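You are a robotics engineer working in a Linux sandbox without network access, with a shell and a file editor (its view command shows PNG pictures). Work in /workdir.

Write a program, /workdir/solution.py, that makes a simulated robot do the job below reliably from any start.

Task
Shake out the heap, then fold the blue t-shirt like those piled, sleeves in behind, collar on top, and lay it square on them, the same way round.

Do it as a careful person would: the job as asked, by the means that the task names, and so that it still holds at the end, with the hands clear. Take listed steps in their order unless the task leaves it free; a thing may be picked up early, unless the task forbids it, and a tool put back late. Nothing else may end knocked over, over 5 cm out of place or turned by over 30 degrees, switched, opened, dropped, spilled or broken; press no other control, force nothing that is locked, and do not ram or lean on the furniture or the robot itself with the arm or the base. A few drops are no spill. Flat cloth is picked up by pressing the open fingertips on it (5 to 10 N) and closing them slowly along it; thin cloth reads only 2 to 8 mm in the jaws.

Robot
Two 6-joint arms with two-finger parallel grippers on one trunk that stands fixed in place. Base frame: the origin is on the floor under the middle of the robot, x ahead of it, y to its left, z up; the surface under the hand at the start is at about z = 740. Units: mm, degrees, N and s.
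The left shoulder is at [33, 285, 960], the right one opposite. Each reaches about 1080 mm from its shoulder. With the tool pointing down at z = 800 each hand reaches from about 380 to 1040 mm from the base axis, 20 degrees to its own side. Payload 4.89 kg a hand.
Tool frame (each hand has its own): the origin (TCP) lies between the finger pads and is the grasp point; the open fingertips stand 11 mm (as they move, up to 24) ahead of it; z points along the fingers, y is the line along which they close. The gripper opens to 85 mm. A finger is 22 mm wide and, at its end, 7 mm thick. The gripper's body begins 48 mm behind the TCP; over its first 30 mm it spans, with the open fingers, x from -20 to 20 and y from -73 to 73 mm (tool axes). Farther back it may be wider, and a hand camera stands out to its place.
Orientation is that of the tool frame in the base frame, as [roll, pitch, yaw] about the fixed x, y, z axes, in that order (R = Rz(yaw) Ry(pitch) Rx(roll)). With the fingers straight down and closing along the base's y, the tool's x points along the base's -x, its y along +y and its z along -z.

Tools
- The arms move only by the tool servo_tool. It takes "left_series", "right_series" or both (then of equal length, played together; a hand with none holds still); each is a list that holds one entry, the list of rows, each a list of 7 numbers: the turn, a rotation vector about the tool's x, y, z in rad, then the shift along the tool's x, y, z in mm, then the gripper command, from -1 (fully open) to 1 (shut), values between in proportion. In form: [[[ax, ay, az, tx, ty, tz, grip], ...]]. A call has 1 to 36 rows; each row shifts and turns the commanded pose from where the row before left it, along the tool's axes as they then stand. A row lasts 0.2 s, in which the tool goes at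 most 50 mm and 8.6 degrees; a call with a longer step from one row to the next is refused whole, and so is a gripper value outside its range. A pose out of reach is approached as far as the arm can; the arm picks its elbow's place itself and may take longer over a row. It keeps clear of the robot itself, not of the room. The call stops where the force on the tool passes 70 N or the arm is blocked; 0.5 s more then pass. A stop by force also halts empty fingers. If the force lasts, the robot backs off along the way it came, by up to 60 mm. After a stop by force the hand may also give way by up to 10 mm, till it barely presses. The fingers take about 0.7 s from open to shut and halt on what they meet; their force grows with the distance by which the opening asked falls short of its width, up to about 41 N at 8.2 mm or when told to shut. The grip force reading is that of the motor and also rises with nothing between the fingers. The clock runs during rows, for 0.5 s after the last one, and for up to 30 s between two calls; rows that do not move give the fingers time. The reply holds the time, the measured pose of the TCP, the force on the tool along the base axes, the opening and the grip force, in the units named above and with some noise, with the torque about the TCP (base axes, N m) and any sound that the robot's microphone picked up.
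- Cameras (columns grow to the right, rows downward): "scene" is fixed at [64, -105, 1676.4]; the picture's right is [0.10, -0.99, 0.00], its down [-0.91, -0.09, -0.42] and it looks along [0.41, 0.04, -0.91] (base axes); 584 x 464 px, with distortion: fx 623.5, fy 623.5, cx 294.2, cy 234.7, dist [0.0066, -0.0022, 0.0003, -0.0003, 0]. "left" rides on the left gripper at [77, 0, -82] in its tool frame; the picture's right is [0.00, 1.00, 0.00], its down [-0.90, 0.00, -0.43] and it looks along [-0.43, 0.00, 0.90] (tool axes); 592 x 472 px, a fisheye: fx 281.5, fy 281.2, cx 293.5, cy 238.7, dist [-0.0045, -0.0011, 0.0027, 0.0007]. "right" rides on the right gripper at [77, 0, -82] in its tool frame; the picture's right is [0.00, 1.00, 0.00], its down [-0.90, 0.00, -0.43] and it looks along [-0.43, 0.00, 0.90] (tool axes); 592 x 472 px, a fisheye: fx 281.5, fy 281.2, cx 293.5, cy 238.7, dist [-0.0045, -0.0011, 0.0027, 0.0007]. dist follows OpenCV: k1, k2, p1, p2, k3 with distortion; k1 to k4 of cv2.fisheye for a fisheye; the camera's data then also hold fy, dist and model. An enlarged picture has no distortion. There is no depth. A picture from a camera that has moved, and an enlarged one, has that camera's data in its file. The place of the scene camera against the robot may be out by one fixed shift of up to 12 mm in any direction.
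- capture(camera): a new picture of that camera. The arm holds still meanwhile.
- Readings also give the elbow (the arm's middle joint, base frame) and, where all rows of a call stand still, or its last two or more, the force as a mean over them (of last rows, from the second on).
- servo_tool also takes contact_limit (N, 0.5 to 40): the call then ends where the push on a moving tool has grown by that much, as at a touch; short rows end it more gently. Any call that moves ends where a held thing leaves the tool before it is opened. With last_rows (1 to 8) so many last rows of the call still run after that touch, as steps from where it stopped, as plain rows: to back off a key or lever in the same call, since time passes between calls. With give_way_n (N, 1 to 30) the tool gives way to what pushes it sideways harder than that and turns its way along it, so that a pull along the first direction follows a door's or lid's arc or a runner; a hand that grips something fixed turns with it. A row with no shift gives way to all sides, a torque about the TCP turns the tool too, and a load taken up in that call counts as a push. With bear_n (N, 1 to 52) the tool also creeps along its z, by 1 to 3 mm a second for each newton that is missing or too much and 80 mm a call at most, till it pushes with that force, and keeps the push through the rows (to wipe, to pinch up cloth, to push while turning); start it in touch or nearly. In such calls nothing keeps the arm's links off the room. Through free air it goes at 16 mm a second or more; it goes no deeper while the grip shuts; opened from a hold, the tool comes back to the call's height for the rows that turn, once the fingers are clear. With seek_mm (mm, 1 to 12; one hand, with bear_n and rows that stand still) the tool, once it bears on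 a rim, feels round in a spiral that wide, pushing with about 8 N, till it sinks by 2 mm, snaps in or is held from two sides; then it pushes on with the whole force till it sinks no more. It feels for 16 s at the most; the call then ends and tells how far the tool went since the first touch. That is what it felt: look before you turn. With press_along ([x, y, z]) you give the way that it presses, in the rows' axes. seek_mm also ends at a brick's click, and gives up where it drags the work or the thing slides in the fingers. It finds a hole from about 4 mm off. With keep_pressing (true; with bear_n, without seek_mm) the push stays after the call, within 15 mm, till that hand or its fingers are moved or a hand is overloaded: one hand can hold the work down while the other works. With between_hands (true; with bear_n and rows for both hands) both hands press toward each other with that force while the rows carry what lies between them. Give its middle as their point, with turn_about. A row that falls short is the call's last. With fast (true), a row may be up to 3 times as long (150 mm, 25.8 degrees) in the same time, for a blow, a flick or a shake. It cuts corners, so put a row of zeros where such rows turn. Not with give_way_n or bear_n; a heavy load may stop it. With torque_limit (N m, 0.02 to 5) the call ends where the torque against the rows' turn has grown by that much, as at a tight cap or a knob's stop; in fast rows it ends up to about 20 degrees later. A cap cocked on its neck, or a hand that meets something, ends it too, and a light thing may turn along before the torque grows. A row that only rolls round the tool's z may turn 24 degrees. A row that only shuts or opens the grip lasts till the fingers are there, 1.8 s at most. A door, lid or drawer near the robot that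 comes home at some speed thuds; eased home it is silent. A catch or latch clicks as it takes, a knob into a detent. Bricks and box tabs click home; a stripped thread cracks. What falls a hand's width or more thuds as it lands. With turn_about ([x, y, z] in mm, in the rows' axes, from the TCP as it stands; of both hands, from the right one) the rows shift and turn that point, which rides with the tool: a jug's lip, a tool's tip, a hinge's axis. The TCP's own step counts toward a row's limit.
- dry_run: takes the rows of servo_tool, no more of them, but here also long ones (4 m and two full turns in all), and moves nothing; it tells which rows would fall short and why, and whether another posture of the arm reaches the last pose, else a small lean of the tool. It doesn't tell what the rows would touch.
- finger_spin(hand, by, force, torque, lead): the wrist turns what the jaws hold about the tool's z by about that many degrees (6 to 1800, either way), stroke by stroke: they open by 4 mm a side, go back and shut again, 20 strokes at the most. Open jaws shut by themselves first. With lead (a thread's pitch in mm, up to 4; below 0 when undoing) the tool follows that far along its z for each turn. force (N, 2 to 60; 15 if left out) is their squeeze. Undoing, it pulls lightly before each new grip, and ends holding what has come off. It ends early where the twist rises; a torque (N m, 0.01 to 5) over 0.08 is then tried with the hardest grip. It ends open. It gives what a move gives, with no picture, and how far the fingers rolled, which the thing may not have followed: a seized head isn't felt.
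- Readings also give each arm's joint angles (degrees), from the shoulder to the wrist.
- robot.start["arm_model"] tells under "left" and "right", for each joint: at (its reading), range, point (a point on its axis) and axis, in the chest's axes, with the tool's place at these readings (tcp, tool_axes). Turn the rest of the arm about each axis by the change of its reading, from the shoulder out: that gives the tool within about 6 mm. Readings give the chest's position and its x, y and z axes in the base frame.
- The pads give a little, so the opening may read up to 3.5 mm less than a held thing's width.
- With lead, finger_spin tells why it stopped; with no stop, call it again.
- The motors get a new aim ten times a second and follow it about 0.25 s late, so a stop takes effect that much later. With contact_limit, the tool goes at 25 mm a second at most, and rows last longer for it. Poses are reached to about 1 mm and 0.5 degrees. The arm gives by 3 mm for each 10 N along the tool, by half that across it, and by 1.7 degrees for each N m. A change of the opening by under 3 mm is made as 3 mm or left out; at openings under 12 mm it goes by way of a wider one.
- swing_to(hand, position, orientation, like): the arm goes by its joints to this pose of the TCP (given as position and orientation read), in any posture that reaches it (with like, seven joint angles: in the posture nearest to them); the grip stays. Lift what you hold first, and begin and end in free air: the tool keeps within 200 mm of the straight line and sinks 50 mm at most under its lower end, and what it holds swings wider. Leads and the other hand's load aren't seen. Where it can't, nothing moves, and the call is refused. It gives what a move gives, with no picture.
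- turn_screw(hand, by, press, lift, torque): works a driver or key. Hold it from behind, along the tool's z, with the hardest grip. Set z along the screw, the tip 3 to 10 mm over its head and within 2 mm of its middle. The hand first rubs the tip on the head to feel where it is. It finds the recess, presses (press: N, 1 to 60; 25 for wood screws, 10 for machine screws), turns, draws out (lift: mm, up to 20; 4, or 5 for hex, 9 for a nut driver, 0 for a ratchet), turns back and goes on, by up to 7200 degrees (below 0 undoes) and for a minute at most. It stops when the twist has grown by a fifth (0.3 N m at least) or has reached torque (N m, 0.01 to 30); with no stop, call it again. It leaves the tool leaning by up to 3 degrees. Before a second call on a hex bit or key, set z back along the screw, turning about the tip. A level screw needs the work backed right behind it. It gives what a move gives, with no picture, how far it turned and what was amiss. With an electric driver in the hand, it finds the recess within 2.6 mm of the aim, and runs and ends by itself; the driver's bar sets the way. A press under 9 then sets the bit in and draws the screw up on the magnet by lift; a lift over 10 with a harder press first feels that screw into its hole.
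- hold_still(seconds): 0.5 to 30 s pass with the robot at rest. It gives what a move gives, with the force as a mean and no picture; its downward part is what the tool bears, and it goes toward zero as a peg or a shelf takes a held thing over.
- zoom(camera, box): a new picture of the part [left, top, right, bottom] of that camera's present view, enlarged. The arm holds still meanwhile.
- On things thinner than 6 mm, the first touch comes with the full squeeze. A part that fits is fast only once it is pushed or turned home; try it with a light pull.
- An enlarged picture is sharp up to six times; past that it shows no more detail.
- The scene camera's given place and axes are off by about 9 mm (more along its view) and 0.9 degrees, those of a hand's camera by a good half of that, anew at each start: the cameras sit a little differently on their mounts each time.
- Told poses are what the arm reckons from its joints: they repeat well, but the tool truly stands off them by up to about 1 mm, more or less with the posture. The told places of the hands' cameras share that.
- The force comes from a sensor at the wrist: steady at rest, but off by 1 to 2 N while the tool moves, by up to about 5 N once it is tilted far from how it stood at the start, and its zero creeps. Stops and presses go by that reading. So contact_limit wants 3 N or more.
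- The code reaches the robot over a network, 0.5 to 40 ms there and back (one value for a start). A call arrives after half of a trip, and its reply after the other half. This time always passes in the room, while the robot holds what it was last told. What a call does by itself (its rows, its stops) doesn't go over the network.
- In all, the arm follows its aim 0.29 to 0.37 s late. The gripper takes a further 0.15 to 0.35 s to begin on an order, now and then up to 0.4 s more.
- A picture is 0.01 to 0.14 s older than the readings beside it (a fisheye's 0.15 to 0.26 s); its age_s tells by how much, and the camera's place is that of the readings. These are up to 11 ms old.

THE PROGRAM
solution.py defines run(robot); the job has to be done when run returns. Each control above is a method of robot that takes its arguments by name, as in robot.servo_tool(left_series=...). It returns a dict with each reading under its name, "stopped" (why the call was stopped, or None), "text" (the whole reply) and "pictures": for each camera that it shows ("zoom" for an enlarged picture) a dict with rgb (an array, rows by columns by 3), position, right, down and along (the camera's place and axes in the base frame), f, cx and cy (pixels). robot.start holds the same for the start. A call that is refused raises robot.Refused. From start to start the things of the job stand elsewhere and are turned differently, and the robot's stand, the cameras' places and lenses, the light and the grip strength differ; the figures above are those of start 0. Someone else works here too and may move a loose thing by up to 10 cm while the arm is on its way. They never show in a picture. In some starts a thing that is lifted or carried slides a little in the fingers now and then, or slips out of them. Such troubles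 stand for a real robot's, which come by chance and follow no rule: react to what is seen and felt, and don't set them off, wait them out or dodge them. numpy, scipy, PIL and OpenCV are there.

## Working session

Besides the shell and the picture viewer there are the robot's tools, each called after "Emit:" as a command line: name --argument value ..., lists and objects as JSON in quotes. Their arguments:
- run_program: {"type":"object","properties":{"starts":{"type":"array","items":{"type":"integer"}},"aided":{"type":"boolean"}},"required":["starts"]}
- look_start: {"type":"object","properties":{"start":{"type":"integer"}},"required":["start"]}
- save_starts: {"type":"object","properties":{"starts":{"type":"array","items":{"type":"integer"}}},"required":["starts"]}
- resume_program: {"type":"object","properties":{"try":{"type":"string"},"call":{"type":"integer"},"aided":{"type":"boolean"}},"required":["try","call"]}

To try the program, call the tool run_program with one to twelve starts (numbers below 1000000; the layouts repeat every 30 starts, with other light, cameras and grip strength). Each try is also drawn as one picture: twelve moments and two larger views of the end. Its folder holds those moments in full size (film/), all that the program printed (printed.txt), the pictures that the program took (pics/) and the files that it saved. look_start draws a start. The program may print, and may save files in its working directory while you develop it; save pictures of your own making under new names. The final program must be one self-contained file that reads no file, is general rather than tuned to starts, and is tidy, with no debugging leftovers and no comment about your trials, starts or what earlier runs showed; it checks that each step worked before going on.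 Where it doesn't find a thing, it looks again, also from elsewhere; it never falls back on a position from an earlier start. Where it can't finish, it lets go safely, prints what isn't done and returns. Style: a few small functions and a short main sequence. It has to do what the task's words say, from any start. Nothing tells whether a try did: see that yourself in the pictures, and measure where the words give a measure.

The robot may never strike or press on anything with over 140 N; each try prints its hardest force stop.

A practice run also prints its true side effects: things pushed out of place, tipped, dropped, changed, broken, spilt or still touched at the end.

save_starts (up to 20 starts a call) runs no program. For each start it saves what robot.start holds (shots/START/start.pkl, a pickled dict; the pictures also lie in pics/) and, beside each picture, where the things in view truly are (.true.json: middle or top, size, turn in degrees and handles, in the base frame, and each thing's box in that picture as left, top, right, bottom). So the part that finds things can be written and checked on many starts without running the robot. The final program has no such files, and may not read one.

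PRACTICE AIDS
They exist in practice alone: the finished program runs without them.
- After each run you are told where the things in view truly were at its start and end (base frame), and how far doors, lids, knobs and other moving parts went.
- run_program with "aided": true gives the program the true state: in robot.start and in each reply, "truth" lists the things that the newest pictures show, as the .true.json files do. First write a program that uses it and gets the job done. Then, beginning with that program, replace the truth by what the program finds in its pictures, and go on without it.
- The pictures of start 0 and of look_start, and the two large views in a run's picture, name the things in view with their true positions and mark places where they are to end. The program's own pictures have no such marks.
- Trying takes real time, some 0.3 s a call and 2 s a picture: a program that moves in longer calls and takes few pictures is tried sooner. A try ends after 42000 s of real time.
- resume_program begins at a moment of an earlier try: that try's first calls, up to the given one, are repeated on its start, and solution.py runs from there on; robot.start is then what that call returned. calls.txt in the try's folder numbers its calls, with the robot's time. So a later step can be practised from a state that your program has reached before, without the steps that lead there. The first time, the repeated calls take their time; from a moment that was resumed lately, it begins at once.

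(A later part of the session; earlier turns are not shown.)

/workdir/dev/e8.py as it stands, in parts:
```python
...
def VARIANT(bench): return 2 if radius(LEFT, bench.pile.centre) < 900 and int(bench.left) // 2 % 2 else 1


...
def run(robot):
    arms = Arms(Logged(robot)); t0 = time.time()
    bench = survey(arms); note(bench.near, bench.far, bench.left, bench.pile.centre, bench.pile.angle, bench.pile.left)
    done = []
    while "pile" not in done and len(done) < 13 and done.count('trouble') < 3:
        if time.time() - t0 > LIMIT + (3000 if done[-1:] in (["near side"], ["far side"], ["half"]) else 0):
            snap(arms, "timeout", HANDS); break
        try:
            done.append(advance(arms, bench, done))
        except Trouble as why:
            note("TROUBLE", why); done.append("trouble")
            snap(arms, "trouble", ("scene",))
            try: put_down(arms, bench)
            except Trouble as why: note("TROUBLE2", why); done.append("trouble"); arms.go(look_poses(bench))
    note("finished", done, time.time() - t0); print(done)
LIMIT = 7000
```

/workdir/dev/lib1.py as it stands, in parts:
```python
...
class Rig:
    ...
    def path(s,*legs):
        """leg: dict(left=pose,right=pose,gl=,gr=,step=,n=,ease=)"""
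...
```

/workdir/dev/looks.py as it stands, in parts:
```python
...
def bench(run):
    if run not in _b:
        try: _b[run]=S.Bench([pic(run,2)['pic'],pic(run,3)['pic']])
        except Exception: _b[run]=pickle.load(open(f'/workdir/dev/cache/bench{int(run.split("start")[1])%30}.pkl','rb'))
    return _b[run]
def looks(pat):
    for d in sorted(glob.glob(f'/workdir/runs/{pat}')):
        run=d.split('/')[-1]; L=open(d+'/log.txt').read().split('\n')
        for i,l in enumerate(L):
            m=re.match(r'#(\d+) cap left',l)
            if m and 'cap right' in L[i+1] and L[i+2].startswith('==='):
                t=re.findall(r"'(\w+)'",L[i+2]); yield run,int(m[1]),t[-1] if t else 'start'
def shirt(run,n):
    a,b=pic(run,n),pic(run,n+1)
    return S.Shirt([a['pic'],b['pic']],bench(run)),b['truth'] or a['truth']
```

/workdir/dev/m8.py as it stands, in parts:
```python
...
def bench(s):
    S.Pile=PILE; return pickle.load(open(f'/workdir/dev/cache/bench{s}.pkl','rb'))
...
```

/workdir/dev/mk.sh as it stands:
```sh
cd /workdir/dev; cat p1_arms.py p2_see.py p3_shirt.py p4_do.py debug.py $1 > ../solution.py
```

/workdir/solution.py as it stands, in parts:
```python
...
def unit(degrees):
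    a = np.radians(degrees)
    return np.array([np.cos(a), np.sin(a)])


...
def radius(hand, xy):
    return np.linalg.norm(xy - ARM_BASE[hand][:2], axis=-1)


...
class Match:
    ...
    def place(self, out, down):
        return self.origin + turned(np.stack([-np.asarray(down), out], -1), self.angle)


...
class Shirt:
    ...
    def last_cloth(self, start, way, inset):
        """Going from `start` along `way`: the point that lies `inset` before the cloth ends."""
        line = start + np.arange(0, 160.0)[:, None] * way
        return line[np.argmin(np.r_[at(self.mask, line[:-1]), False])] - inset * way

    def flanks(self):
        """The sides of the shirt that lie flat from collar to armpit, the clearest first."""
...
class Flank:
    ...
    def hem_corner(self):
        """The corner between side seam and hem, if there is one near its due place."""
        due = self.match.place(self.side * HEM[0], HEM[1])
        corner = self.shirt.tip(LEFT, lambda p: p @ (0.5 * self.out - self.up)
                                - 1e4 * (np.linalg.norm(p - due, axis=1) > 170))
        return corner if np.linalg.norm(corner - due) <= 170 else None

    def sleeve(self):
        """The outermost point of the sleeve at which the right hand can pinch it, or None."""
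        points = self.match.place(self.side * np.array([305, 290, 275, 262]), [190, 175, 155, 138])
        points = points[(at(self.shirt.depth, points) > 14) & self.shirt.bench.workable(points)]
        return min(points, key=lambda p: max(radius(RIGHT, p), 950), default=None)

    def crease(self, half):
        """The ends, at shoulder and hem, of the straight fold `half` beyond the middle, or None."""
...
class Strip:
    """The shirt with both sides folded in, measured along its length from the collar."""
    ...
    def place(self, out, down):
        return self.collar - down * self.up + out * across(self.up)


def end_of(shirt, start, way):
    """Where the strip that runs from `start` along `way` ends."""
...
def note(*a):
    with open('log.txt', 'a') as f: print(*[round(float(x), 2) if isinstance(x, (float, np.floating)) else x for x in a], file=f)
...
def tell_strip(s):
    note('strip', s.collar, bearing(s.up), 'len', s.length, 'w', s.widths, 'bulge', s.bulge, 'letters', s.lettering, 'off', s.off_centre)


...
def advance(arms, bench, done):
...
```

```bash
cd /workdir; cat dev/m7.py; cat dev/st.py; mkdir -p /tmp/w; cat > dev/t6.py <<'EOF'
import sys,os,time; sys.path[:0]=['/workdir','/workdir/dev']; os.chdir('/tmp/w')
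import solution as S, numpy as np, looks as L
S.note=lambda *a: print('      ',*a)
class Stop(Exception): pass
def stub(name):
    def f(arms,bench,*a,**k):
        print('   ->',name,[ {h:np.round(p) for h,p in x.items()} if isinstance(x,dict) else (np.round(x,1) if isinstance(x,np.ndarray) else type(x).__name__) for x in a])
    return f
for n in 'shake_heap shake_by_tip spread_by_ends spread_by_side fold_far_side fold_in_half lay_on_pile'.split(): setattr(S,n,stub(n))
S.snap=lambda *a,**k:None
class A:
    def __init__(s,run,n): s.p={'left':L.pic(run,n)['pic'],'right':L.pic(run,n+1)['pic']}
    def picture(s,h): return s.p[h]
for run,n,last in L.looks(sys.argv[1]):
    print(run,n,last)
    done={'start':[]}.get(last,['heap',last])
    t=time.process_time()
    try: S.advance(A(run,n),L.bench(run),done)
    except S.Trouble as e: print('  TROUBLE',e)
    print('   cpu',round(time.process_time()-t,1))
EOF
python dev/t6.py '016*' 2>&1 | grep -v '===' | cut -c1-220
```

```text
# run advance() on saved picture pairs with the kinematic mock:  m7.py run:left:right:last ...
import sys,os,glob,pickle,time; sys.path[:0]=['/workdir','/workdir/dev']; os.chdir('/tmp')
import solution as S, numpy as np, types
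from mock import Mock
import m6
S.note=lambda *a:print('     ',*[round(float(x),2) if isinstance(x,(float,np.floating)) else x for x in a]) if not str(a[0]).startswith('#') else 0
S.Hold.true=700
for arg in sys.argv[1:]:
    run,l,r,last=arg.split(':'); s=int(run.split('start')[1]); b=m6.bench(s); P=b.pile; S.Pile=lambda p:P
    m=Mock(s); m.bench=b; a=S.Arms(S.Logged(m)); a.left_edge=b.left; a.go(S.look_poses(b)); a.collar=S.unit(-90)
    D={h:pickle.load(open(f'/workdir/runs/{run}/c{int(n):03d}_{h}.pkl','rb'))['pic'] for h,n in (('left',l),('right',r))}
    a.picture=lambda c:D[c]
    print('==',arg); t=time.time()
    try: print('   ->',S.advance(a,b,[last] if last else []),round(m.t),'s; cpu',round(time.time()-t,1))
    except S.Trouble as e: print('   trouble',e)
# all looks of tries as rows of top views: st.py res run_start[:from:to] ...
import sys,re; sys.path.insert(0,'/workdir/dev')
from show import *
from tv import topview
res=float(sys.argv[1]); rows=[]
for arg in sys.argv[2:]:
    run,*r=arg.split(':'); L=open(f'/workdir/runs/{run}/log.txt').read().split('\n')
    near,far,left=map(float,[l for l in L if re.match(r'\d',l)][0].split()[:3]); row=[]
    looks=[]
    for i,l in enumerate(L):
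        m=re.match(r'#(\d+) cap left',l)
        if m and 'cap right' in L[i+1] and (L[i+2].startswith('===') or L[i-1].startswith('snap')):
            t=re.findall(r"'(\w+)'",L[i+2]) if L[i+2].startswith('===') else [L[i-1][5:]]
            looks.append((int(m[1]),t[-1] if t else 'start'))
    for n,t in looks[slice(*map(int,r)) if r else slice(1,None)]:
        im=topview(run,[n,n+1],(int(far)-700,int(far)+20),(int(left)-880,int(left)+20),745,res)
        cv2.putText(im,f'{run[-2:]} {t}',(45,20),0,0.55,(0,0,255),2); row.append(im)
    rows.append(row)
n=max(map(len,rows)); n=min(n,int(1900/rows[0][0].shape[1])); ims=[]
for r in rows: ims+=r+[r[0]*0]*(-len(r)%n)
tile(ims,n)
016_start30 5 start
   -> shake_heap ['Shirt']
   cpu 0.5
016_start30 11 heap
       flank -1 score -0.10017209900930824 share 0.7441860465116279 [576.2 -40.6] 226.8263548809732 corner 0.3333333333333333 False letters 0.0
       flank 1 score -0.5710963455149501 share 0.37209302325581395 [835.1 534.7] 112.45986035034142 corner 0.0 False letters 0.0
   -> shake_by_tip ['Shirt', array([-0.5, -0.9], dtype=float32)]
   cpu 0.4
016_start30 19 tip
       flank -1 score -0.47558738140133494 share 0.27906976744186046 [530.5 191.3] 169.23576827915178 corner 0.0 False letters 0.0
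       flank 1 score -0.859532788602556 share 0.3953488372093023 [472.9 -51.8] 286.9390084591709 corner 0.0 False letters 0.0
   -> spread_by_ends ['Shirt']
   cpu 0.4
016_start30 34 trouble
       flank -1 score 0.9354978354978355 share 1.0 [496.6 -22.5] 220.7128762305384 corner 0.625 False letters 2504.0
       flank 1 score 0.44901842343702814 share 0.627906976744186 [492.2 -17.8] 223.84918171520079 corner 0.0 False letters 2504.0
   -> spread_by_side [{'right': array([438., 138.]), 'left': array([812., 500.])}]
   cpu 0.5
016_start30 40 trouble
       flank -1 score 0.9450216450216451 share 1.0 [501.6 -22.5] 221.10184435597887 corner 0.6666666666666666 False letters 2704.0
       flank 1 score 0.45130373502466525 share 0.5813953488372093 [873.8 112.5] 353.78729936967244 corner 0.25 False letters 1344.0
   -> spread_by_side [{'right': array([444., 140.]), 'left': array([812., 500.])}]
   cpu 0.5
016_start31 5 start
   -> shake_heap ['Shirt']
   cpu 0.5
016_start31 11 heap
       flank 1 score -0.28058872826314685 share 0.4883720930232558 [869.2 581.1] 97.18211206960828 corner 0.20833333333333334 False letters 0.0
       flank -1 score -0.7914325984093425 share 0.5348837209302325 [945.6 321.3] 347.0273688992891 corner 0.0 False letters 0.0
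   -> shake_by_tip ['Shirt', array([-0.4, -0.9], dtype=float32)]
   cpu 0.4
016_start31 19 tip
       flank -1 score -0.0010595312920893551 share 0.6511627906976745 [684.5 -76.3] 227.87290197108342 corner 0.625 False letters 140.0
       flank 1 score -0.24724940887731583 share 0.5581395348837209 [608.3  68.9] 254.26860885842572 corner 0.25 False letters 0.0
   -> spread_by_ends ['Shirt']
   cpu 0.4
016_start31 32 ends
       flank -1 score 0.6182220879895298 share 0.6511627906976745 [1098.2  -82. ] 292.97689321674653 corner 1.0 False letters 0.0
       flank 1 score 0.5582966687617851 share 0.6976744186046512 [ 809.4 -116.8] 269.92567157439987 corner 0.75 True letters 0.0
   -> spread_by_side [{'left': array([706., 472.]), 'right': array([944., -88.])}]
   cpu 0.4
016_start31 41 tip
       flank -1 score -0.11235970189458555 share 0.6976744186046512 [ 628.5 -142.7] 225.01988530547874 corner 0.5833333333333334 False letters 0.0
       flank 1 score -0.6981173864894795 share 0.4418604651162791 [689.  277.6] 124.3090474765222 corner 0.0 False letters 0.0
   -> spread_by_ends ['Shirt']
   cpu 0.4
016_start31 54 ends
       flank -1 score 0.5905164602839021 share 0.6511627906976745 [1105.6  -92.2] 296.4888606507749 corner 1.0 True letters 0.0
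       flank 1 score 0.5582966687617851 share 0.6976744186046512 [ 805.9 -138.7] 271.57625792342105 corner 0.7083333333333334 False letters 0.0
   -> spread_by_side [{'left': array([636., 406.]), 'right': array([ 986., -106.])}]
   cpu 0.4
016_start31 63 tip
       flank 1 score -0.7377241028403818 share 0.32558139534883723 [711.8 263.8] 115.61505978659082 corner 0.0 False letters 0.0
       flank -1 score -0.956438135507903 share 0.3953488372093023 [515.6  45.1] 162.65942334625973 corner 0.0 False letters 0.0
   -> spread_by_ends ['Shirt']
   cpu 0.4
016_start31 77 ends
       flank 1 score 0.5331552482715274 share 0.6744186046511628 [ 793.4 -144.8] 272.02213538434444 corner 0.625 False letters 0.0
       flank -1 score 0.5251484949159368 share 0.6511627906976745 [1103.9  -84.6] 300.1606835432794 corner 1.0 False letters 0.0
   -> spread_by_side [{'left': array([660., 400.]), 'right': array([1002., -112.])}]
   cpu 0.4
016_start31 85 tip
       flank -1 score -0.3219369777509312 share 0.27906976744186046 [823.8 251. ] -2.6045947615537917 corner 0.0 False letters 0.0
       flank 1 score -0.5936398192212146 share 0.627906976744186 [610.8 213.8] 140.97061548260163 corner 0.0 False letters 1076.0
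   -> spread_by_ends ['Shirt']
   cpu 0.4
016_start31 98 ends
       flank 1 score 0.5718101822752986 share 0.6976744186046512 [ 775.7 -113.7] 272.0197144785114 corner 0.6666666666666666 False letters 0.0
       flank -1 score 0.4479886863607794 share 0.5581395348837209 [729.5 518.7] 95.44225840548111 corner 0.7083333333333334 False letters 0.0
   -> spread_by_side [{'left': array([624., 418.]), 'right': array([986., -86.])}]
   cpu 0.4
016_start31 107 tip
       flank -1 score -0.3228027786167321 share 0.27906976744186046 [816.4 205.9] 353.3004963987809 corner 0.0 False letters 324.0
       flank 1 score -0.559468438538206 share 0.3953488372093023 [ 554.3 -165.4] 296.2814582347655 corner 0.0 False letters 0.0
   -> spread_by_ends ['Shirt']
   cpu 0.4
016_start33 5 start
   -> shake_heap ['Shirt']
   cpu 0.5
016_start33 11 heap
       flank -1 score -0.380118823142079 share 0.46511627906976744 [543.6 134. ] 175.71574697107954 corner 0.0 False letters 0.0
       flank 1 score -0.6809104785848972 share 0.4883720930232558 [598.  326.3] 152.0828809539017 corner 0.0 False letters 0.0
   -> shake_by_tip ['Shirt', array([-0.5, -0.9], dtype=float32)]
   cpu 0.4
016_start33 19 tip
       flank 1 score -0.7933031037682201 share 0.3023255813953488 [693.6 301. ] 93.30895004353148 corner 0.0 False letters 0.0
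       flank -1 score -0.8903352461491996 share 0.27906976744186046 [747.  271.4] 347.2408931453329 corner 0.0 False letters 0.0
   -> spread_by_ends ['Shirt']
   cpu 0.4
016_start33 33 ends
       flank 1 score 0.52828409805154 share 0.6511627906976745 [ 643.3 -133.4] 274.09684235691344 corner 0.625 False letters 4.0
       flank -1 score 0.4150005033725963 share 0.5581395348837209 [962.2 -70.6] 303.25020648276694 corner 1.0 False letters 484.0
   -> spread_by_side [{'left': array([532., 420.]), 'right': array([858., -98.])}]
   cpu 0.4
016_start33 41 tip
       flank -1 score -0.28200592619197273 share 0.7209302325581395 [ 478.4 -143.6] 220.3092375172995 corner 0.5833333333333334 False letters 0.0
       flank 1 score -0.7331821855077669 share 0.5116279069767442 [546.2 251.4] 119.91678795590445 corner 0.0 False letters 0.0
   -> spread_by_ends ['Shirt']
   cpu 0.4
016_start33 55 ends
       flank 1 score 0.4237088492902446 share 0.37209302325581395 [840.5 491.9] 82.2661340254181 corner 1.0 False letters 0.0
       flank -1 score 0.3767240511426557 share 0.627906976744186 [956.7 -74.6] 304.3125059913096 corner 1.0 False letters 0.0
   -> spread_by_side [{'left': array([514., 380.]), 'right': array([ 858., -110.])}]
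   cpu 0.4
016_start33 62 trouble
       flank 1 score 0.43323265881405415 share 0.37209302325581395 [839.6 494.3] 82.78135470454313 corner 1.0 False letters 0.0
       flank -1 score 0.42971925413785883 share 0.627906976744186 [510.4 424.9] 102.60359338142366 corner 0.875 False letters 0.0
   -> spread_by_side [{'left': array([518., 382.]), 'right': array([ 858., -110.])}]
   cpu 0.4
016_start33 70 tip
       flank 1 score -0.26873049431188967 share 0.627906976744186 [726.9 226.2] 307.40041364173663 corner 0.0 False letters 0.0
       flank -1 score -0.6525500583640118 share 0.27906976744186046 [513.5 186. ] 171.25028561518963 corner 0.0 False letters 0.0
   -> spread_by_ends ['Shirt']
   cpu 0.5
016_start33 83 ends
       flank -1 score 0.655089096949562 share 0.7906976744186046 [335.4 166.8] 187.5206916365053 corner 0.5416666666666666 False letters 0.0
       flank 1 score 0.6153362664990571 share 0.7441860465116279 [589.2 462.7] 90.08805389775583 corner 0.20833333333333334 False letters 0.0
   -> shake_by_tip ['Shirt', array([0.3, 1. ])]
   cpu 0.4
016_start33 91 tip
       flank -1 score -0.5574952179603343 share 0.3023255813953488 [492.5 168.3] 156.26938539424862 corner 0.0 False letters 0.0
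       flank 1 score -0.6575319505552063 share 0.46511627906976744 [620.6 340.4] 121.54684489812755 corner 0.0 False letters 0.0
   -> spread_by_ends ['Shirt']
   cpu 0.4
016_start33 103 ends
       flank -1 score 0.8082251082251082 share 1.0 [526.7  13.9] 219.10359370545387 corner 0.5833333333333334 False letters 1556.0
       flank 1 score 0.41266050103259405 share 0.5581395348837209 [574.6 -55.5] 264.0875209247658 corner 0.5833333333333334 False letters 1404.0
   -> spread_by_side [{'right': array([470., 174.]), 'left': array([858., 516.])}]
   cpu 0.4
016_start34 5 start
   -> shake_heap ['Shirt']
   cpu 0.5
016_start34 11 heap
       flank -1 score -0.6573059770734191 share 0.3488372093023256 [940.3 574.4] 15.66653374767894 corner 0.0 False letters 0.0
       flank 1 score -0.7495585286282961 share 0.3953488372093023 [796.8 200.5] 302.24139345226126 corner 0.0 False letters 0.0
   -> shake_by_tip ['Shirt', array([-0.6, -0.8], dtype=float32)]
   cpu 0.4
016_start34 19 tip
       flank 1 score -0.7472479123641913 share 0.32558139534883723 [798.8 353.8] 301.015043077596 corner 0.0 False letters 0.0
       flank -1 score -0.8625063601807788 share 0.4883720930232558 [675.  353.2] 176.536737674706 corner 0.0 False letters 0.0
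   -> spread_by_ends ['Shirt']
   cpu 0.3
016_start34 32 ends
       flank -1 score 0.5356589147286821 share 0.6046511627906976 [1081.5   60.4] 298.16038569593866 corner 1.0 True letters 0.0
       flank 1 score 0.34466928420416787 share 0.3023255813953488 [949.2 677.6] 77.4292339599924 corner 1.0 False letters 0.0
   -> spread_by_side [{'left': array([574., 560.]), 'right': array([946.,  42.])}]
   cpu 0.3
016_start34 40 tip
       flank -1 score -0.05574348132487672 share 0.627906976744186 [820.2 252.5] 348.320160818414 corner 0.0 False letters 0.0
       flank 1 score -0.689338568408336 share 0.3953488372093023 [621.3 -19.5] 299.14584020279597 corner 0.0 False letters 0.0
   -> spread_by_ends ['Shirt']
   cpu 0.3
016_start34 53 ends
       flank 1 score 0.4590254706533777 share 0.4418604651162791 [881.7 652.1] 85.36788007750643 corner 1.0 False letters 0.0
       flank -1 score 0.4550085573341387 share 0.4883720930232558 [1060.9   67.4] 305.06255389104115 corner 1.0 False letters 0.0
   -> spread_by_side [{'left': array([564., 534.]), 'right': array([924.,  28.])}]
   cpu 0.3
016_start34 61 tip
       flank -1 score -0.44204154320433386 share 0.2558139534883721 [894.  356.9] -5.839426408428134 corner 0.0 False letters 0.0
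       flank 1 score -0.8306352562166517 share 0.627906976744186 [823.3 233.4] 324.9629497976595 corner 0.0 False letters 0.0
   -> spread_by_ends ['Shirt']
   cpu 0.3
016_start34 73 ends
       flank -1 score 0.5583610188261352 share 0.6976744186046512 [1051.8   14.3] 293.6391951484801 corner 1.0 True letters 0.0
       flank 1 score 0.42766535789791604 share 0.3488372093023256 [962.5 677.2] 85.52337407329698 corner 1.0 True letters 0.0
   -> spread_by_side [{'left': array([632., 540.]), 'right': array([946.,  -2.])}]
   cpu 0.5
016_start34 81 tip
       flank -1 score -0.16021342998087185 share 0.3488372093023256 [856.5 329.7] -1.8246963993100647 corner 0.0 False letters 480.0
       flank 1 score -0.610550689620457 share 0.3953488372093023 [634.7 -39.2] 300.58740190056164 corner 0.0 False letters 0.0
   -> spread_by_ends ['Shirt']
   cpu 0.4
016_start34 94 ends
       flank -1 score 0.5668357726497261 share 0.7209302325581395 [1005.5   40.7] 301.2863566310644 corner 1.0 False letters 800.0
       flank 1 score 0.4471458773784355 share 0.3488372093023256 [842.1 647.6] 93.59225858943584 corner 0.9583333333333334 False letters 0.0
   -> shake_by_tip ['Shirt', array([0.3, 1. ])]
   cpu 0.5
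016_start34 102 tip
       flank -1 score -0.1802220825476638 share 0.5116279069767442 [890.9 308.9] 350.50150676105244 corner 0.0 False letters 796.0
       flank 1 score -0.6028792912513844 share 0.4418604651162791 [807.2 107.5] 323.41689869743 corner 0.0 False letters 1144.0
   -> spread_by_ends ['Shirt']
   cpu 0.5
016_start39 5 start
   -> shake_heap ['Shirt']
   cpu 0.6
016_start39 11 heap
       flank 1 score 0.013762206785462583 share 0.5348837209302325 [585.9 178.9] 248.85757989698146 corner 0.75 False letters 0.0
       flank -1 score -0.3290697674418605 share 0.4418604651162791 [606.2 288.9] 167.75404640365338 corner 0.0 False letters 0.0
   -> shake_by_tip ['Shirt', array([-0.6, -0.8], dtype=float32)]
   cpu 0.4
016_start39 19 tip
       flank 1 score -0.5893385684083358 share 0.3953488372093023 [734.5 471.7] 105.8873510745585 corner 0.0 False letters 0.0
       flank -1 score -0.7331823215544147 share 0.4418604651162791 [509.8 324.2] 144.55100839794116 corner 0.0 False letters 8.0
   -> spread_by_ends ['Shirt']
   cpu 0.4
016_start39 32 ends
       flank -1 score 0.675244135709252 share 0.6976744186046512 [1037.9    6.1] 296.043957842002 corner 1.0 True letters 0.0
< truncated lines 234-273 >
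...right': array([691., -48.]), 'left': array([576., 538.])}]
   cpu 0.6
016_start42 50 flank
       flank 1 score 0.9675324675324675 share 1.0 [ 560.1 -117.7] 263.2352716047729 corner 1.0 True letters 2724.0
       flank -1 score 0.5699245757385292 share 0.7209302325581395 [612.  595.3] 88.6459169034697 corner 0.5 False letters 0.0
   -> spread_by_side [{'right': array([705., -82.]), 'left': array([769., 546.])}, array([-1. ,  0.1])]
   cpu 0.5
016_start42 57 sides
       flank 1 score 0.576681332495286 share 0.7209302325581395 [628.1 624.3] 95.79187718038463 corner 0.9166666666666666 True letters 0.0
       flank -1 score 0.2455350850699688 share 0.3023255813953488 [336.3 549. ] 121.57910167797972 corner 0.20833333333333334 False letters 0.0
   -> shake_by_tip ['Shirt', array([-1. , -0.5])]
   cpu 0.5
016_start44 5 start
   -> shake_heap ['Shirt']
   cpu 0.5
016_start44 11 heap
       flank 1 score -0.2826688815060908 share 0.7441860465116279 [572.9 358.3] 242.45120321949875 corner 0.20833333333333334 False letters 0.0
       flank -1 score -0.6747911003724957 share 0.627906976744186 [691.7 477.7] 156.37698847001724 corner 0.0 False letters 0.0
   -> shake_by_tip ['Shirt', array([-0.6, -0.8], dtype=float32)]
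   cpu 0.5
016_start44 19 tip
       flank -1 score -0.875354877680459 share 0.5116279069767442 [605.  389.3] 165.5413510927475 corner 0.0 False letters 0.0
       flank 1 score -0.8779054802310615 share 0.5116279069767442 [856.9 692. ] 114.73845948762678 corner 0.0 False letters 0.0
   -> spread_by_ends ['Shirt']
   cpu 0.5
016_start44 32 ends
       flank 1 score 0.470593517105145 share 0.7674418604651163 [688.5  94.7] 269.4542851943575 corner 0.5 False letters 0.0
       flank -1 score 0.32099063726970706 share 0.4186046511627907 [980.2 127.7] 291.33115233975394 corner 0.041666666666666664 False letters 0.0
   -> shake_by_tip ['Shirt', array([0.3, 1. ])]
   cpu 0.5
016_start44 40 tip
       flank -1 score -0.636887143863888 share 0.5348837209302325 [591.4 373.3] 159.86215458737595 corner 0.0 False letters 12.0
       flank 1 score -0.7249572133293064 share 0.4418604651162791 [784.4 609.6] 120.96022642727046 corner 0.0 False letters 12.0
   -> spread_by_ends ['Shirt']
   cpu 0.5
016_start44 51 ends
       flank 1 score 0.9273331319842947 share 0.9767441860465116 [600.5 652. ] 136.73669492463029 corner 0.625 False letters 2028.0
       flank -1 score 0.32506795530051347 share 0.3488372093023256 [868.3 702.1] 33.33441263008035 corner 0.9166666666666666 False letters 1172.0
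   -> shake_by_tip ['Shirt', array([ 0.4, -0.7])]
   cpu 0.5
016_start44 59 tip
       flank 1 score -0.5127655290445987 share 0.5813953488372093 [864.2 420.4] 312.9486056426831 corner 0.0 False letters 0.0
       flank -1 score -0.7683781334944126 share 0.32558139534883723 [662.6 416.5] 172.7271620287705 corner 0.0 False letters 0.0
   -> spread_by_ends ['Shirt']
   cpu 0.5
016_start44 74 ends
       flank -1 score -0.0801248091945766 share 0.3953488372093023 [984.8  89.9] 281.01395799630615 corner 0.0 False letters 0.0
       flank 1 score -0.6495645146807936 share 0.32558139534883723 [787.  486.5] 131.71429245505558 corner 0.0 False letters 0.0
   -> shake_by_tip ['Shirt', array([0.3, 1. ])]
   cpu 0.5
016_start44 83 tip
       flank 1 score 0.08686211128071597 share 0.627906976744186 [1040.1  689.8] 60.18277619614802 corner 0.7916666666666666 False letters 0.0
       flank -1 score -0.7821196611894285 share 0.3953488372093023 [606.9 201.3] 197.49619125118986 corner 0.0 False letters 0.0
   -> spread_by_ends ['Shirt']
   cpu 0.5
016_start44 97 ends
       flank 1 score 0.6929326487466022 share 0.7209302325581395 [986.7 772.9] 66.94276832098359 corner 1.0 True letters 1040.0
       flank -1 score 0.5485543683218101 share 0.6511627906976745 [674.8 804.6] 90.60758552556794 corner 0.6666666666666666 False letters 0.0
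   -> shake_by_tip ['Shirt', array([-0.7, -0.9])]
   cpu 0.5
016_start44 105 tip
       flank -1 score -0.5198796803447966 share 0.3023255813953488 [863.5 488.2] 3.9108691564386775 corner 0.0 False letters 0.0
       flank 1 score -0.7559448303634351 share 0.37209302325581395 [800.9 219.3] 325.39225783677097 corner 0.0 False letters 0.0
   -> spread_by_ends ['Shirt']
   cpu 0.5
016_start45 5 start
   -> shake_heap ['Shirt']
   cpu 0.6
016_start45 11 heap
       flank -1 score 0.008019813833767264 share 0.7209302325581395 [ 582.6 -161.7] 230.69144308619164 corner 0.8333333333333334 False letters 0.0
       flank 1 score -0.6330212423235679 share 0.046511627906976744 [598.   88.6] 280.63966954477746 corner 0.0 False letters 0.0
   -> shake_by_tip ['Shirt', array([-0.4, -0.9], dtype=float32)]
   cpu 0.5
016_start45 19 tip
       flank 1 score -0.3782241014799154 share 0.11627906976744186 [236.5 -63.4] 217.5346006683171 corner 0.5 False letters 200.0
       flank -1 score -0.6752656310795846 share 0.27906976744186046 [482.3  -7. ] 166.5084563941882 corner 0.0 False letters 0.0
   -> spread_by_ends ['Shirt']
   cpu 0.5
016_start45 33 trouble
       flank -1 score 0.8179905365951877 share 0.9069767441860465 [ 647.5 -232.1] 234.00729791882094 corner 0.4583333333333333 False letters 2376.0
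       flank 1 score 0.36477398570421826 share 0.3953488372093023 [489.9  -9.6] 196.64646160943013 corner 0.0 False letters 480.0
   -> shake_by_tip ['Shirt', array([-1. , -0.5])]
   cpu 0.5
016_start45 39 trouble
       flank -1 score 0.8391422530957414 share 0.9302325581395349 [ 647.1 -232.2] 233.8791466264055 corner 0.5416666666666666 False letters 2364.0
       flank 1 score 0.31167729190985005 share 0.3488372093023256 [490.2 205.9] 166.8759845035397 corner 0.0 False letters 0.0
   -> shake_by_tip ['Shirt', array([-1. , -0.5])]
   cpu 0.5
016_start49 5 start
   -> shake_heap ['Shirt']
   cpu 0.6
016_start49 11 heap
       flank -1 score -0.3904088473855917 share 0.5348837209302325 [567.7 127.2] 175.71554272184162 corner 0.0 False letters 0.0
       flank 1 score -0.690085600550717 share 0.3023255813953488 [700.7 132.8] 297.01315111843564 corner 0.0 False letters 0.0
   -> shake_by_tip ['Shirt', array([-0.5, -0.8], dtype=float32)]
   cpu 0.5
016_start49 19 tip
       flank 1 score 0.2631738050342702 share 0.7906976744186046 [356.7  57. ] 234.20136559805835 corner 0.5 False letters 0.0
       flank -1 score -0.7109155667295202 share 0.27906976744186046 [575.6 262.8] 156.9666315527068 corner 0.0 False letters 0.0
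   -> spread_by_ends ['Shirt']
   cpu 0.5
016_start49 30 ends
       flank -1 score 0.6687506292157455 share 0.6976744186046512 [1012.9 -117.4] 297.5798430844697 corner 1.0 True letters 0.0
       flank 1 score 0.4441155743481325 share 0.3488372093023256 [855.  525.1] 86.95236632865019 corner 1.0 True letters 0.0
   -> spread_by_side [{'left': array([518., 396.]), 'right': array([ 866., -140.])}]
   cpu 0.5
016_start49 40 flank
       flank -1 score 0.8755662941709452 share 0.9069767441860465 [ 815.7 -165.8] 276.7231086850519 corner 1.0 True letters 840.0
       flank 1 score 0.6066939032055312 share 0.7674418604651163 [ 668.1 -160.1] 263.63083490206884 corner 0.9166666666666666 False letters 840.0
   -> spread_by_side [{'right': array([ 649., -114.]), 'left': array([522., 484.])}]
   cpu 0.4
016_start49 50 flank
       flank 1 score 0.9429175475687104 share 0.9767441860465116 [ 488.6 -167.2] 262.54039332270554 corner 1.0 True letters 2676.0
       flank -1 score 0.5331552482715274 share 0.6744186046511628 [553.3 538.2] 87.18654717194109 corner 0.5 False letters 0.0
   -> spread_by_side [{'right': array([ 634., -134.]), 'left': array([710., 485.])}, array([-1. ,  0.1])]
   cpu 0.3
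016_start49 57 sides
       flank 1 score 0.5466687617850409 share 0.6744186046511628 [614.6 561.3] 94.28202224400675 corner 0.9583333333333334 True letters 0.0
       flank -1 score 0.5215273412947832 share 0.6511627906976745 [442.1 560.7] 91.70108156140013 corner 0.875 True letters 0.0
   -> shake_by_tip ['Shirt', array([-1. , -0.5])]
   cpu 0.3
016_start52 5 start
   -> shake_heap ['Shirt']
   cpu 0.5
016_start52 11 heap
       flank -1 score -0.43094938792613224 share 0.5348837209302325 [510.3  79.3] 170.6688113236218 corner 0.0 False letters 0.0
       flank 1 score -0.6873185477836642 share 0.3023255813953488 [668.4  68. ] 299.54146225147 corner 0.0 False letters 0.0
   -> shake_by_tip ['Shirt', array([-0.6, -0.8], dtype=float32)]
   cpu 0.4
016_start52 19 tip
       flank -1 score -0.762498741568509 share 0.3953488372093023 [439.4 169.1] 149.55296103704907 corner 0.0 False letters 0.0
       flank 1 score -0.7850095640793315 share 0.3953488372093023 [553.  -49.6] 305.26854223820243 corner 0.0 False letters 0.0
   -> spread_by_ends ['Shirt']
   cpu 0.3
016_start52 35 trouble
       flank 1 score 0.43273935366958616 share 0.3953488372093023 [873.6 443.5] 79.06723918362958 corner 0.9583333333333334 False letters 0.0
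       flank -1 score 0.3384375314607872 share 0.5348837209302325 [1009.5 -133.9] 302.05445508108187 corner 1.0 False letters 0.0
   -> spread_by_side [{'left': array([528., 348.]), 'right': array([ 856., -162.])}]
   cpu 0.3
016_start52 43 tip
       flank -1 score -0.011027805213851827 share 0.7209302325581395 [452.  -95.8] 213.6935261429253 corner 0.5416666666666666 False letters 0.0
       flank 1 score -0.08334380892520421 share 0.627906976744186 [358.3 -15.9] 243.7996927694539 corner 0.625 False letters 0.0
   -> spread_by_ends ['Shirt']
   cpu 0.3
016_start52 58 trouble
       flank -1 score 0.595065996228787 share 0.7441860465116279 [612.8 -90.3] 271.4203829460872 corner 0.25 False letters 0.0
       flank 1 score 0.5883092394720302 share 0.7441860465116279 [626.9 432.5] 86.69840145162567 corner 0.20833333333333334 False letters 0.0
   -> shake_by_tip ['Shirt', array([-1. , -0.5])]
   cpu 0.4
016_start52 66 tip
       flank 1 score -0.5105893268683966 share 0.5813953488372093 [776.  161.4] 311.26279606051787 corner 0.0 False letters 0.0
       flank -1 score -0.7898730956870491 share 0.27906976744186046 [480.9  84.4] 168.18985355520263 corner 0.0 False letters 0.0
   -> spread_by_ends ['Shirt']
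   cpu 0.3
016_start52 79 ends
       flank 1 score 0.40114782556643025 share 0.627906976744186 [ 618.6 -151.6] 271.02139101050943 corner 0.5 False letters 0.0
       flank -1 score 0.2592903534764 share 0.27906976744186046 [ 966.9 -139. ] 301.38555817797595 corner 0.20833333333333334 False letters 0.0
   -> shake_by_tip ['Shirt', array([0.3, 1. ])]
   cpu 0.4
016_start52 87 tip
       flank -1 score -0.05898057525964506 share 0.5813953488372093 [ 501.9 -164.9] 220.07674549825018 corner 0.5 False letters 0.0
       flank 1 score -0.7164804188060003 share 0.5116279069767442 [567.9 -71.3] 297.8868436054313 corner 0.0 False letters 0.0
   -> spread_by_ends ['Shirt']
   cpu 0.5
016_start52 102 ends
       flank -1 score 0.8165710258733515 share 0.9534883720930233 [520.9 -49.1] 221.59749499707894 corner 0.5416666666666666 False letters 1888.0
       flank 1 score 0.19526829759387898 share 0.4883720930232558 [386.3 249. ] 184.8745923772786 corner 0.0 False letters 0.0
   -> spread_by_side [{'right': array([456., 107.]), 'left': array([856., 466.])}]
   cpu 0.5
016_start52 112 flank
       flank 1 score 0.9080338266384778 share 0.9069767441860465 [ 475.8 -179.4] 264.7503479490554 corner 1.0 False letters 2660.0
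       flank -1 score 0.5447831552482716 share 0.6976744186046512 [ 634.5 -172.1] 280.07096271320506 corner 0.8333333333333334 False letters 1272.0
   -> spread_by_side [{'right': array([ 641., -129.]), 'left': array([686., 450.])}]
   cpu 0.5
016_start54 5 start
   -> shake_heap ['Shirt']
   cpu 0.6
016_start54 11 heap
       flank -1 score -0.31024866606261947 share 0.27906976744186046 [552.6 106.1] 174.84191691289388 corner 0.0 False letters 0.0
       flank 1 score -0.660640208314627 share 0.4883720930232558 [581.6 250.7] 144.77028613027903 corner 0.0 False letters 0.0
   -> shake_by_tip ['Shirt', array([-0.5, -0.9], dtype=float32)]
   cpu 0.4
016_start54 19 tip
       flank -1 score -0.3993969052108587 share 0.27906976744186046 [539.4  91.5] 172.95243962801763 corner 0.0 False letters 0.0
       flank 1 score -0.7925323995091436 share 0.5348837209302325 [616.7  17.9] 300.94551334846534 corner 0.0 False letters 8.0
   -> spread_by_ends ['Shirt']
   cpu 0.5
016_start54 35 trouble
       flank -1 score 0.8781032920567804 share 0.9302325581395349 [ 465.4 -103.2] 223.98808019839205 corner 0.5 False letters 2444.0
       flank 1 score 0.4780012570710245 share 0.6046511627906976 [ 533.2 -172.3] 265.51081907495876 corner 0.5833333333333334 False letters 1628.0
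   -> spread_by_side [{'right': array([398.,  54.]), 'left': array([806., 444.])}]
   cpu 0.5
016_start54 44 trouble
       flank -1 score 0.8126964173475801 share 0.9767441860465116 [ 702.5 -189.4] 281.7026202122533 corner 1.0 False letters 0.0
       flank 1 score 0.2680459075807913 share 0.3023255813953488 [767.2 346.7] 58.26350163712424 corner 0.0 False letters 0.0
   -> spread_by_side [{'right': array([ 533., -162.]), 'left': array([400., 388.])}]
   cpu 0.5
016_start56 5 start
   -> shake_heap ['Shirt']
   cpu 0.4
016_start56 11 heap
       flank -1 score -0.07570560593816411 share 0.6511627906976745 [ 606.6 -140.9] 234.8326044668615 corner 0.375 False letters 0.0
       flank 1 score -0.6942212825933757 share 0.4418604651162791 [764.8 421.2] 116.53165429251749 corner 0.0 False letters 0.0
   -> shake_by_tip ['Shirt', array([-0.4, -0.9], dtype=float32)]
   cpu 0.3
016_start56 19 tip
       flank -1 score -0.45653976235371585 share 0.27906976744186046 [502.8 127.7] 164.5533827614071 corner 0.0 False letters 0.0
       flank 1 score -0.8937279774489076 share 0.4186046511627907 [715.3 389.6] 117.07507525076723 corner 0.0 False letters 0.0
   -> spread_by_ends ['Shirt']
   cpu 0.3
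016_start56 33 ends
       flank -1 score 0.9415584415584415 share 1.0 [ 515.3 -169.3] 229.76869146895467 corner 0.7083333333333334 False letters 2644.0
       flank 1 score 0.5331552482715274 share 0.6744186046511628 [ 619.5 -250. ] 269.3734720558956 corner 0.7083333333333334 False letters 1380.0
   -> spread_by_side [{'right': array([435., -16.]), 'left': array([786., 442.])}]
   cpu 0.4
016_start56 44 flank
       flank 1 score 0.9675324675324675 share 1.0 [ 479.2 -308.5] 264.41842991730664 corner 1.0 True letters 2424.0
       flank -1 score 0.6250785669390321 share 0.7906976744186046 [ 634.2 -300.2] 280.6529037912141 corner 1.0 True letters 1296.0
   -> spread_by_side [{'right': array([ 624., -265.]), 'left': array([668., 332.])}, array([-1. ,  0.1])]
   cpu 0.5
016_start56 51 sides
       flank 1 score 0.5699245757385292 share 0.7209302325581395 [616.6 401.4] 94.59508408427102 corner 0.8333333333333334 True letters 0.0
       flank -1 score 0.22873005896261708 share 0.3488372093023256 [325.6 323.7] 123.28182786433906 corner 0.0 False letters 0.0
   -> shake_by_tip ['Shirt', array([-1. , -0.5])]
   cpu 0.5
```

```bash
cd /workdir; cat > dev/t7.py <<'EOF'
import sys,os,time; sys.path[:0]=['/workdir','/workdir/dev']; os.chdir('/tmp/w')
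import solution as S, numpy as np, looks as L
S.note=lambda *a: print('      ',*a)
for run,n in (('016_start49',57),('016_start56',51),('016_start42',57)):
    sh,t=L.shirt(run,n); s=S.Strip(sh,S.unit(-90)); S.tell_strip(s); print(t['own_corners'] if t else None)
    print(S.end_of(sh,s.place(0,300),-s.up))
    print([sh.last_cloth(s.place(k*120,100),s.up,15) for k in (1,-1)])
for run,n in (('016_start49',50),('016_start56',44),('016_start42',50),('016_start49',40)):
    sh,t=L.shirt(run,n)
    for f in sh.flanks()[:1]: print(f.side,f.crease(138),f.sleeve(),f.hem_corner())
EOF
python dev/t7.py
python - <<'EOF'
import re
s=open('/workdir/dev/e8.py').read()
s=s.replace('''    note("finished", done''','''        except Exception:
            import traceback; note(traceback.format_exc()); break
    note("finished", done''')
open('/workdir/dev/e8.py','w').write(s)
EOF
sh dev/mk.sh e8.py; python -c "import solution"; cat dev/layouts.py | head -50
```

```text
       strip [ 555.6 -148.6] -88.8888929011277 len 690.8530826420589 w [274.  277.1] bulge 3.7465790140860236 letters 2600.0 off -6.002092264798026
[[608.0, 540.0, 742.0], [509.0, 544.0, 742.0], [627.0, 15.0, 741.0], [522.0, 11.0, 745.0]]
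[542.2 542.1]
[array([ 674.9, -112.3]), array([ 435. , -118.9])]
       strip [ 564.1 -305.4] -88.01105472724961 len 685.3930984580077 w [273.8 280.5] bulge 14.51919496672295 letters 2752.0 off -2.333867559268967
[[627.0, 379.0, 742.0], [468.0, 367.0, 742.0], [623.0, -145.0, 741.0], [517.0, -160.0, 745.0]]
[540.3 379.6]
[array([ 682.5, -256.2]), array([ 443. , -276.5])]
       strip [585.4 -73.4] -88.0334661578902 len 674.9167728901638 w [279.1 271.4] bulge 10.326463563549027 letters 2560.0 off -5.987773648531672
[[630.0, 611.0, 742.0], [541.0, 602.0, 742.0], [664.0, 88.0, 741.0], [546.0, 82.0, 745.0]]
[562.3 601.1]
[array([703.9, -26.3]), array([464.4, -46.5])]
       crease [162.7 232.9] 1.5438449365985523
1 None [815.7 -18.4] [788. 484.]
       crease [143.9 228.5] 14.743827985074175
1 None [ 801.2 -149.1] [744. 332.]
1 None [885.3  35.1] [846. 548.]
       crease [142.9 204.2] 7.928679870547353
-1 None [490.6 -12.8] [522. 484.]
import json,numpy as np
near=[190,445,445,255,490,390,440,190,300,350,390,190,380,280,445,195,445,195,200,305,295,250,250,290,200,350,200,245,170,300]
out={}
for s in range(30):
    th={}
    for c in ('scene','left','right'):
        for t in json.load(open(f'shots/{s}/pics/000_{c}.true.json'))['things']: th[(t['name'],t['centre'][2])]=t
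    h=th[('blue works t-shirt',786.)]['centre']; p=th[('folded blue t-shirt',777.)]
    out[(int(h[0]),int(h[1]))]=(s,near[s],p['centre'][0],p['centre'][1],p['yaw']+90)
print('LAY=',out)
```

```bash
cd /workdir; grep -E "===|finished" runs/016_start49/log.txt; grep -E "^#[0-9]+ rows" runs/016_start49/log.txt | awk '{print $1,$3,$4,$5,$6,$7}' | tr '\n' ';'; for s in 30 31 33 34 39 42 44 45 49 52 54 56; do grep finished runs/016_start$s/log.txt; done; python dev/m8.py hfv 19 2>&1 | tail -20
```

```text
=== look [] extent 276.07 47.64 area 48320
=== look ['heap'] extent 557.14 57.91 area 79388
=== look ['heap', 'tip'] extent 698.83 46.39 area 109456
=== look ['heap', 'tip', 'ends'] extent 777.36 66.34 area 222368
=== look ['heap', 'tip', 'ends', 'flank'] extent 778.78 49.48 area 292220
=== look ['heap', 'tip', 'ends', 'flank', 'flank'] extent 795.92 130.41 area 305920
=== look ['heap', 'tip', 'ends', 'flank', 'flank', 'sides'] extent 728.56 73.9 area 186788
finished ['heap', 'tip', 'ends', 'flank', 'flank', 'sides', 'pile'] 6691.35
#1 3 t=1.3 (+1.3) real 3;#4 5 t=3.6 (+2.3) real 7;#7 9 t=11.3 (+7.7) real 578;#8 20 t=16.6 (+5.3) real 462;#9 14 t=20.1 (+3.5) real 285;#10 11 t=24.3 (+4.2) real 131;#13 8 t=28.1 (+3.8) real 40;#14 3 t=29.4 (+1.3) real 48;#15 10 t=32.1 (+2.7) real 138;#16 20 t=37.7 (+5.6) real 252;#17 14 t=41.1 (+3.4) real 131;#18 8 t=44.8 (+3.7) real 95;#21 8 t=48.5 (+3.7) real 61;#22 3 t=49.8 (+1.3) real 58;#23 10 t=53.1 (+3.3) real 240;#24 12 t=57.1 (+4.0) real 209;#25 1 t=58.2 (+1.1) real 53;#26 1 t=59.1 (+0.9) real 45;#27 1 t=60.0 (+0.9) real 35;#28 24 t=65.9 (+5.9) real 251;#29 8 t=69.7 (+3.8) real 79;#32 7 t=73.3 (+3.6) real 8;#33 3 t=74.6 (+1.3) real 40;#34 10 t=78.0 (+3.4) real 158;#35 9 t=80.4 (+2.4) real 95;#36 1 t=81.4 (+1.0) real 27;#37 1 t=82.3 (+0.9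) real 25;#38 24 t=88.2 (+5.9) real 181;#39 8 t=92.0 (+3.8) real 90;#42 7 t=95.6 (+3.6) real 9;#43 3 t=96.9 (+1.3) real 61;#44 10 t=100.2 (+3.3) real 211;#45 9 t=103.2 (+3.0) real 168;#46 1 t=105.0 (+1.8) real 84;#47 1 t=106.1 (+1.1) real 45;#48 24 t=111.6 (+5.5) real 228;#49 8 t=115.2 (+3.6) real 85;#52 7 t=118.0 (+2.8) real 11;#53 3 t=119.2 (+1.2) real 45;#54 10 t=121.9 (+2.7) real 169;#55 34 t=129.5 (+7.6) real 500;#56 7 t=132.9 (+3.4) real 107;#59 5 t=134.9 (+2.0) real 5;#61 11 t=137.9 (+3.0) real 16;#62 3 t=139.2 (+1.3) real 45;#63 10 t=141.9 (+2.7) real 196;#64 20 t=146.6 (+4.7) real 449;#67 13 t=150.0 (+3.4) real 255;#68 13 t=154.1 (+4.1) real 124;finished ['heap', 'tip', 'trouble', 'trouble', 'trouble'] 3317.01
finished ['heap', 'tip', 'ends', 'tip', 'ends', 'tip', 'ends', 'tip', 'ends', 'tip', 'ends'] 9660.44
finished ['heap', 'tip', 'ends', 'tip', 'ends', 'trouble', 'tip', 'ends', 'tip', 'ends', 'trouble'] 8503.36
finished ['heap', 'tip', 'ends', 'tip', 'ends', 'tip', 'ends', 'tip', 'ends', 'tip', 'ends'] 9615.61
finished ['heap', 'tip', 'ends', 'flank', 'flank', 'sides', 'pile'] 7146.7
finished ['heap', 'tip', 'ends', 'flank', 'flank', 'sides', 'pile'] 6702.06
finished ['heap', 'tip', 'ends', 'tip', 'ends', 'tip', 'ends', 'tip', 'ends', 'tip', 'ends'] 10436.31
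finished ['heap', 'tip', 'trouble', 'trouble', 'trouble'] 2974.01
finished ['heap', 'tip', 'ends', 'flank', 'flank', 'sides', 'pile'] 6691.35
finished ['heap', 'tip', 'trouble', 'tip', 'trouble', 'tip', 'ends', 'tip', 'ends', 'flank', 'flank'] 10216.18
finished ['heap', 'tip', 'trouble', 'trouble', 'trouble'] 4472.38
finished ['heap', 'tip', 'ends', 'flank', 'sides', 'trouble', 'trouble', 'trouble'] 5805.39
== 19 300.0 998.0 558.0 -182
  heap [623. -60.] 14.999999999999984
     pinch {'left': ([542, 89, 742, 47, 0, 0], 47, 600)}
  tip [554.  78.] 31.399999999999938
     pinch {'left': ([900, 427, 742, -133, 1, 1], -133, 828), 'right': ([542, 89, 742, 47, 0, 0], 47, 701)}
  ends {'left': array([886., 528.]), 'right': array([ 886., -130.])} 48.90000000000013
     pinch {'left': ([469, 398, 742, -51, 0, 0], -51, 397), 'right': ([863, -140, 742, 129, 0, 0], 129, 866)}
   -> side 15.5
     pinch {'left': ([675, 501, 743, -96, 1, 7], -96, 645), 'right': ([615, -99, 742, 84, 0, 0], 84, 662)}
   -> near side {'left': array([350., 528.]), 'right': array([ 350., -112.])} 15.5
     pinch {'left': ([677, 509, 744, -90, 0, 9], -90, 648), 'right': ([768, 38, 742, 90, 0, 0], 90, 865)}
   -> far side [305. 190.] 9.5
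     pinch {'left': ([608, -90, 743, 0, -1, 0], 0, 766), 'right': ([368, -90, 743, 0, 1, 0], 0, 434)}
   -> half [488. 243.] 12.4
     pinch {'left': ([370, 199, 747, 0, -7, 0], 0, 362), 'right': ([606, 199, 747, 0, -7, 0], 0, 852)}
   -> pile 18.9
```

```bash
cd /workdir; python - <<'EOF'
import sys; sys.path[:0]=['/workdir','/workdir/dev']
import solution as S, looks as L
for s in (30,31,33,34,39,42,44,45,49,52,54,56):
    b=L.bench(f'016_start{s}'); print(s,b.near,b.far,b.left,b.pile.centre,round(b.pile.angle),round(S.radius('left',b.pile.centre)),S.VARIANT(b))
EOF
sed -i 's/^LIMIT = 7000/LIMIT = 7500/; s/LIMIT + (3000/LIMIT + (3500/' dev/e8.py; sh dev/mk.sh e8.py
```

```text
30 192.0 902.0 568.0 [ 492.8 -412.3] 17 938 1
31 442.0 1152.0 622.0 [ 782.6 -364.7] 16 1067 1
33 242.0 948.0 566.0 [ 612.8 -330. ] -14 932 1
34 492.0 1198.0 744.0 [ 744.7 -207.5] 9 929 1
39 338.0 1052.0 714.0 [ 637.6 -209.6] 2 854 2
42 382.0 1088.0 666.0 [ 703.4 -314. ] -6 976 1
44 446.0 1150.0 808.0 [ 800.2 -110.7] -2 911 1
45 190.0 898.0 478.0 [ 524.4 -551.7] 5 1077 1
49 284.0 990.0 570.0 [ 642.2 -353.2] -10 968 1
52 234.0 946.0 516.0 [ 591.2 -406.5] 18 983 1
54 204.0 896.0 470.0 [ 462.4 -428.2] 10 939 1
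56 194.0 892.0 468.0 [ 424.9 -510.9] -4 1000 1
```

```bash
cd /workdir; sed -i 's/^def VARIANT.*/def VARIANT(bench): return 2 if radius(LEFT, bench.pile.centre) < 936 else 1/' dev/e8.py; sh dev/mk.sh e8.py; python dev/m8.py hfv 3 9 2>&1 | grep -v "pinch" | tail -20
```

```text
== 3 248.0 944.0 558.0 -150
  heap [554.  66.] 14.999999999999984
  tip [527. 103.] 31.19999999999994
  ends {'left': array([832., 528.]), 'right': array([832., -98.])} 48.50000000000012
   -> side 15.5
   -> near side {'left': array([350., 528.]), 'right': array([350., -80.])} 15.5
   -> far side [305. 190.] 9.5
   -> half [488. 243.] 12.6
   -> pile 18.8
== 9 344.0 1048.0 696.0 -68
  heap [621. 122.] 15.199999999999983
  tip [597. 197.] 31.599999999999937
  ends {'left': array([936., 666.]), 'right': array([936., -16.])} 49.30000000000013
   -> side 16.3
   -> near side {'left': array([372., 657.]), 'right': array([372.,  12.])} 15.9
   -> far side [290. 175.] 9.5
   -> half [510. 279.] 12.6
   -> pile 18.6
```

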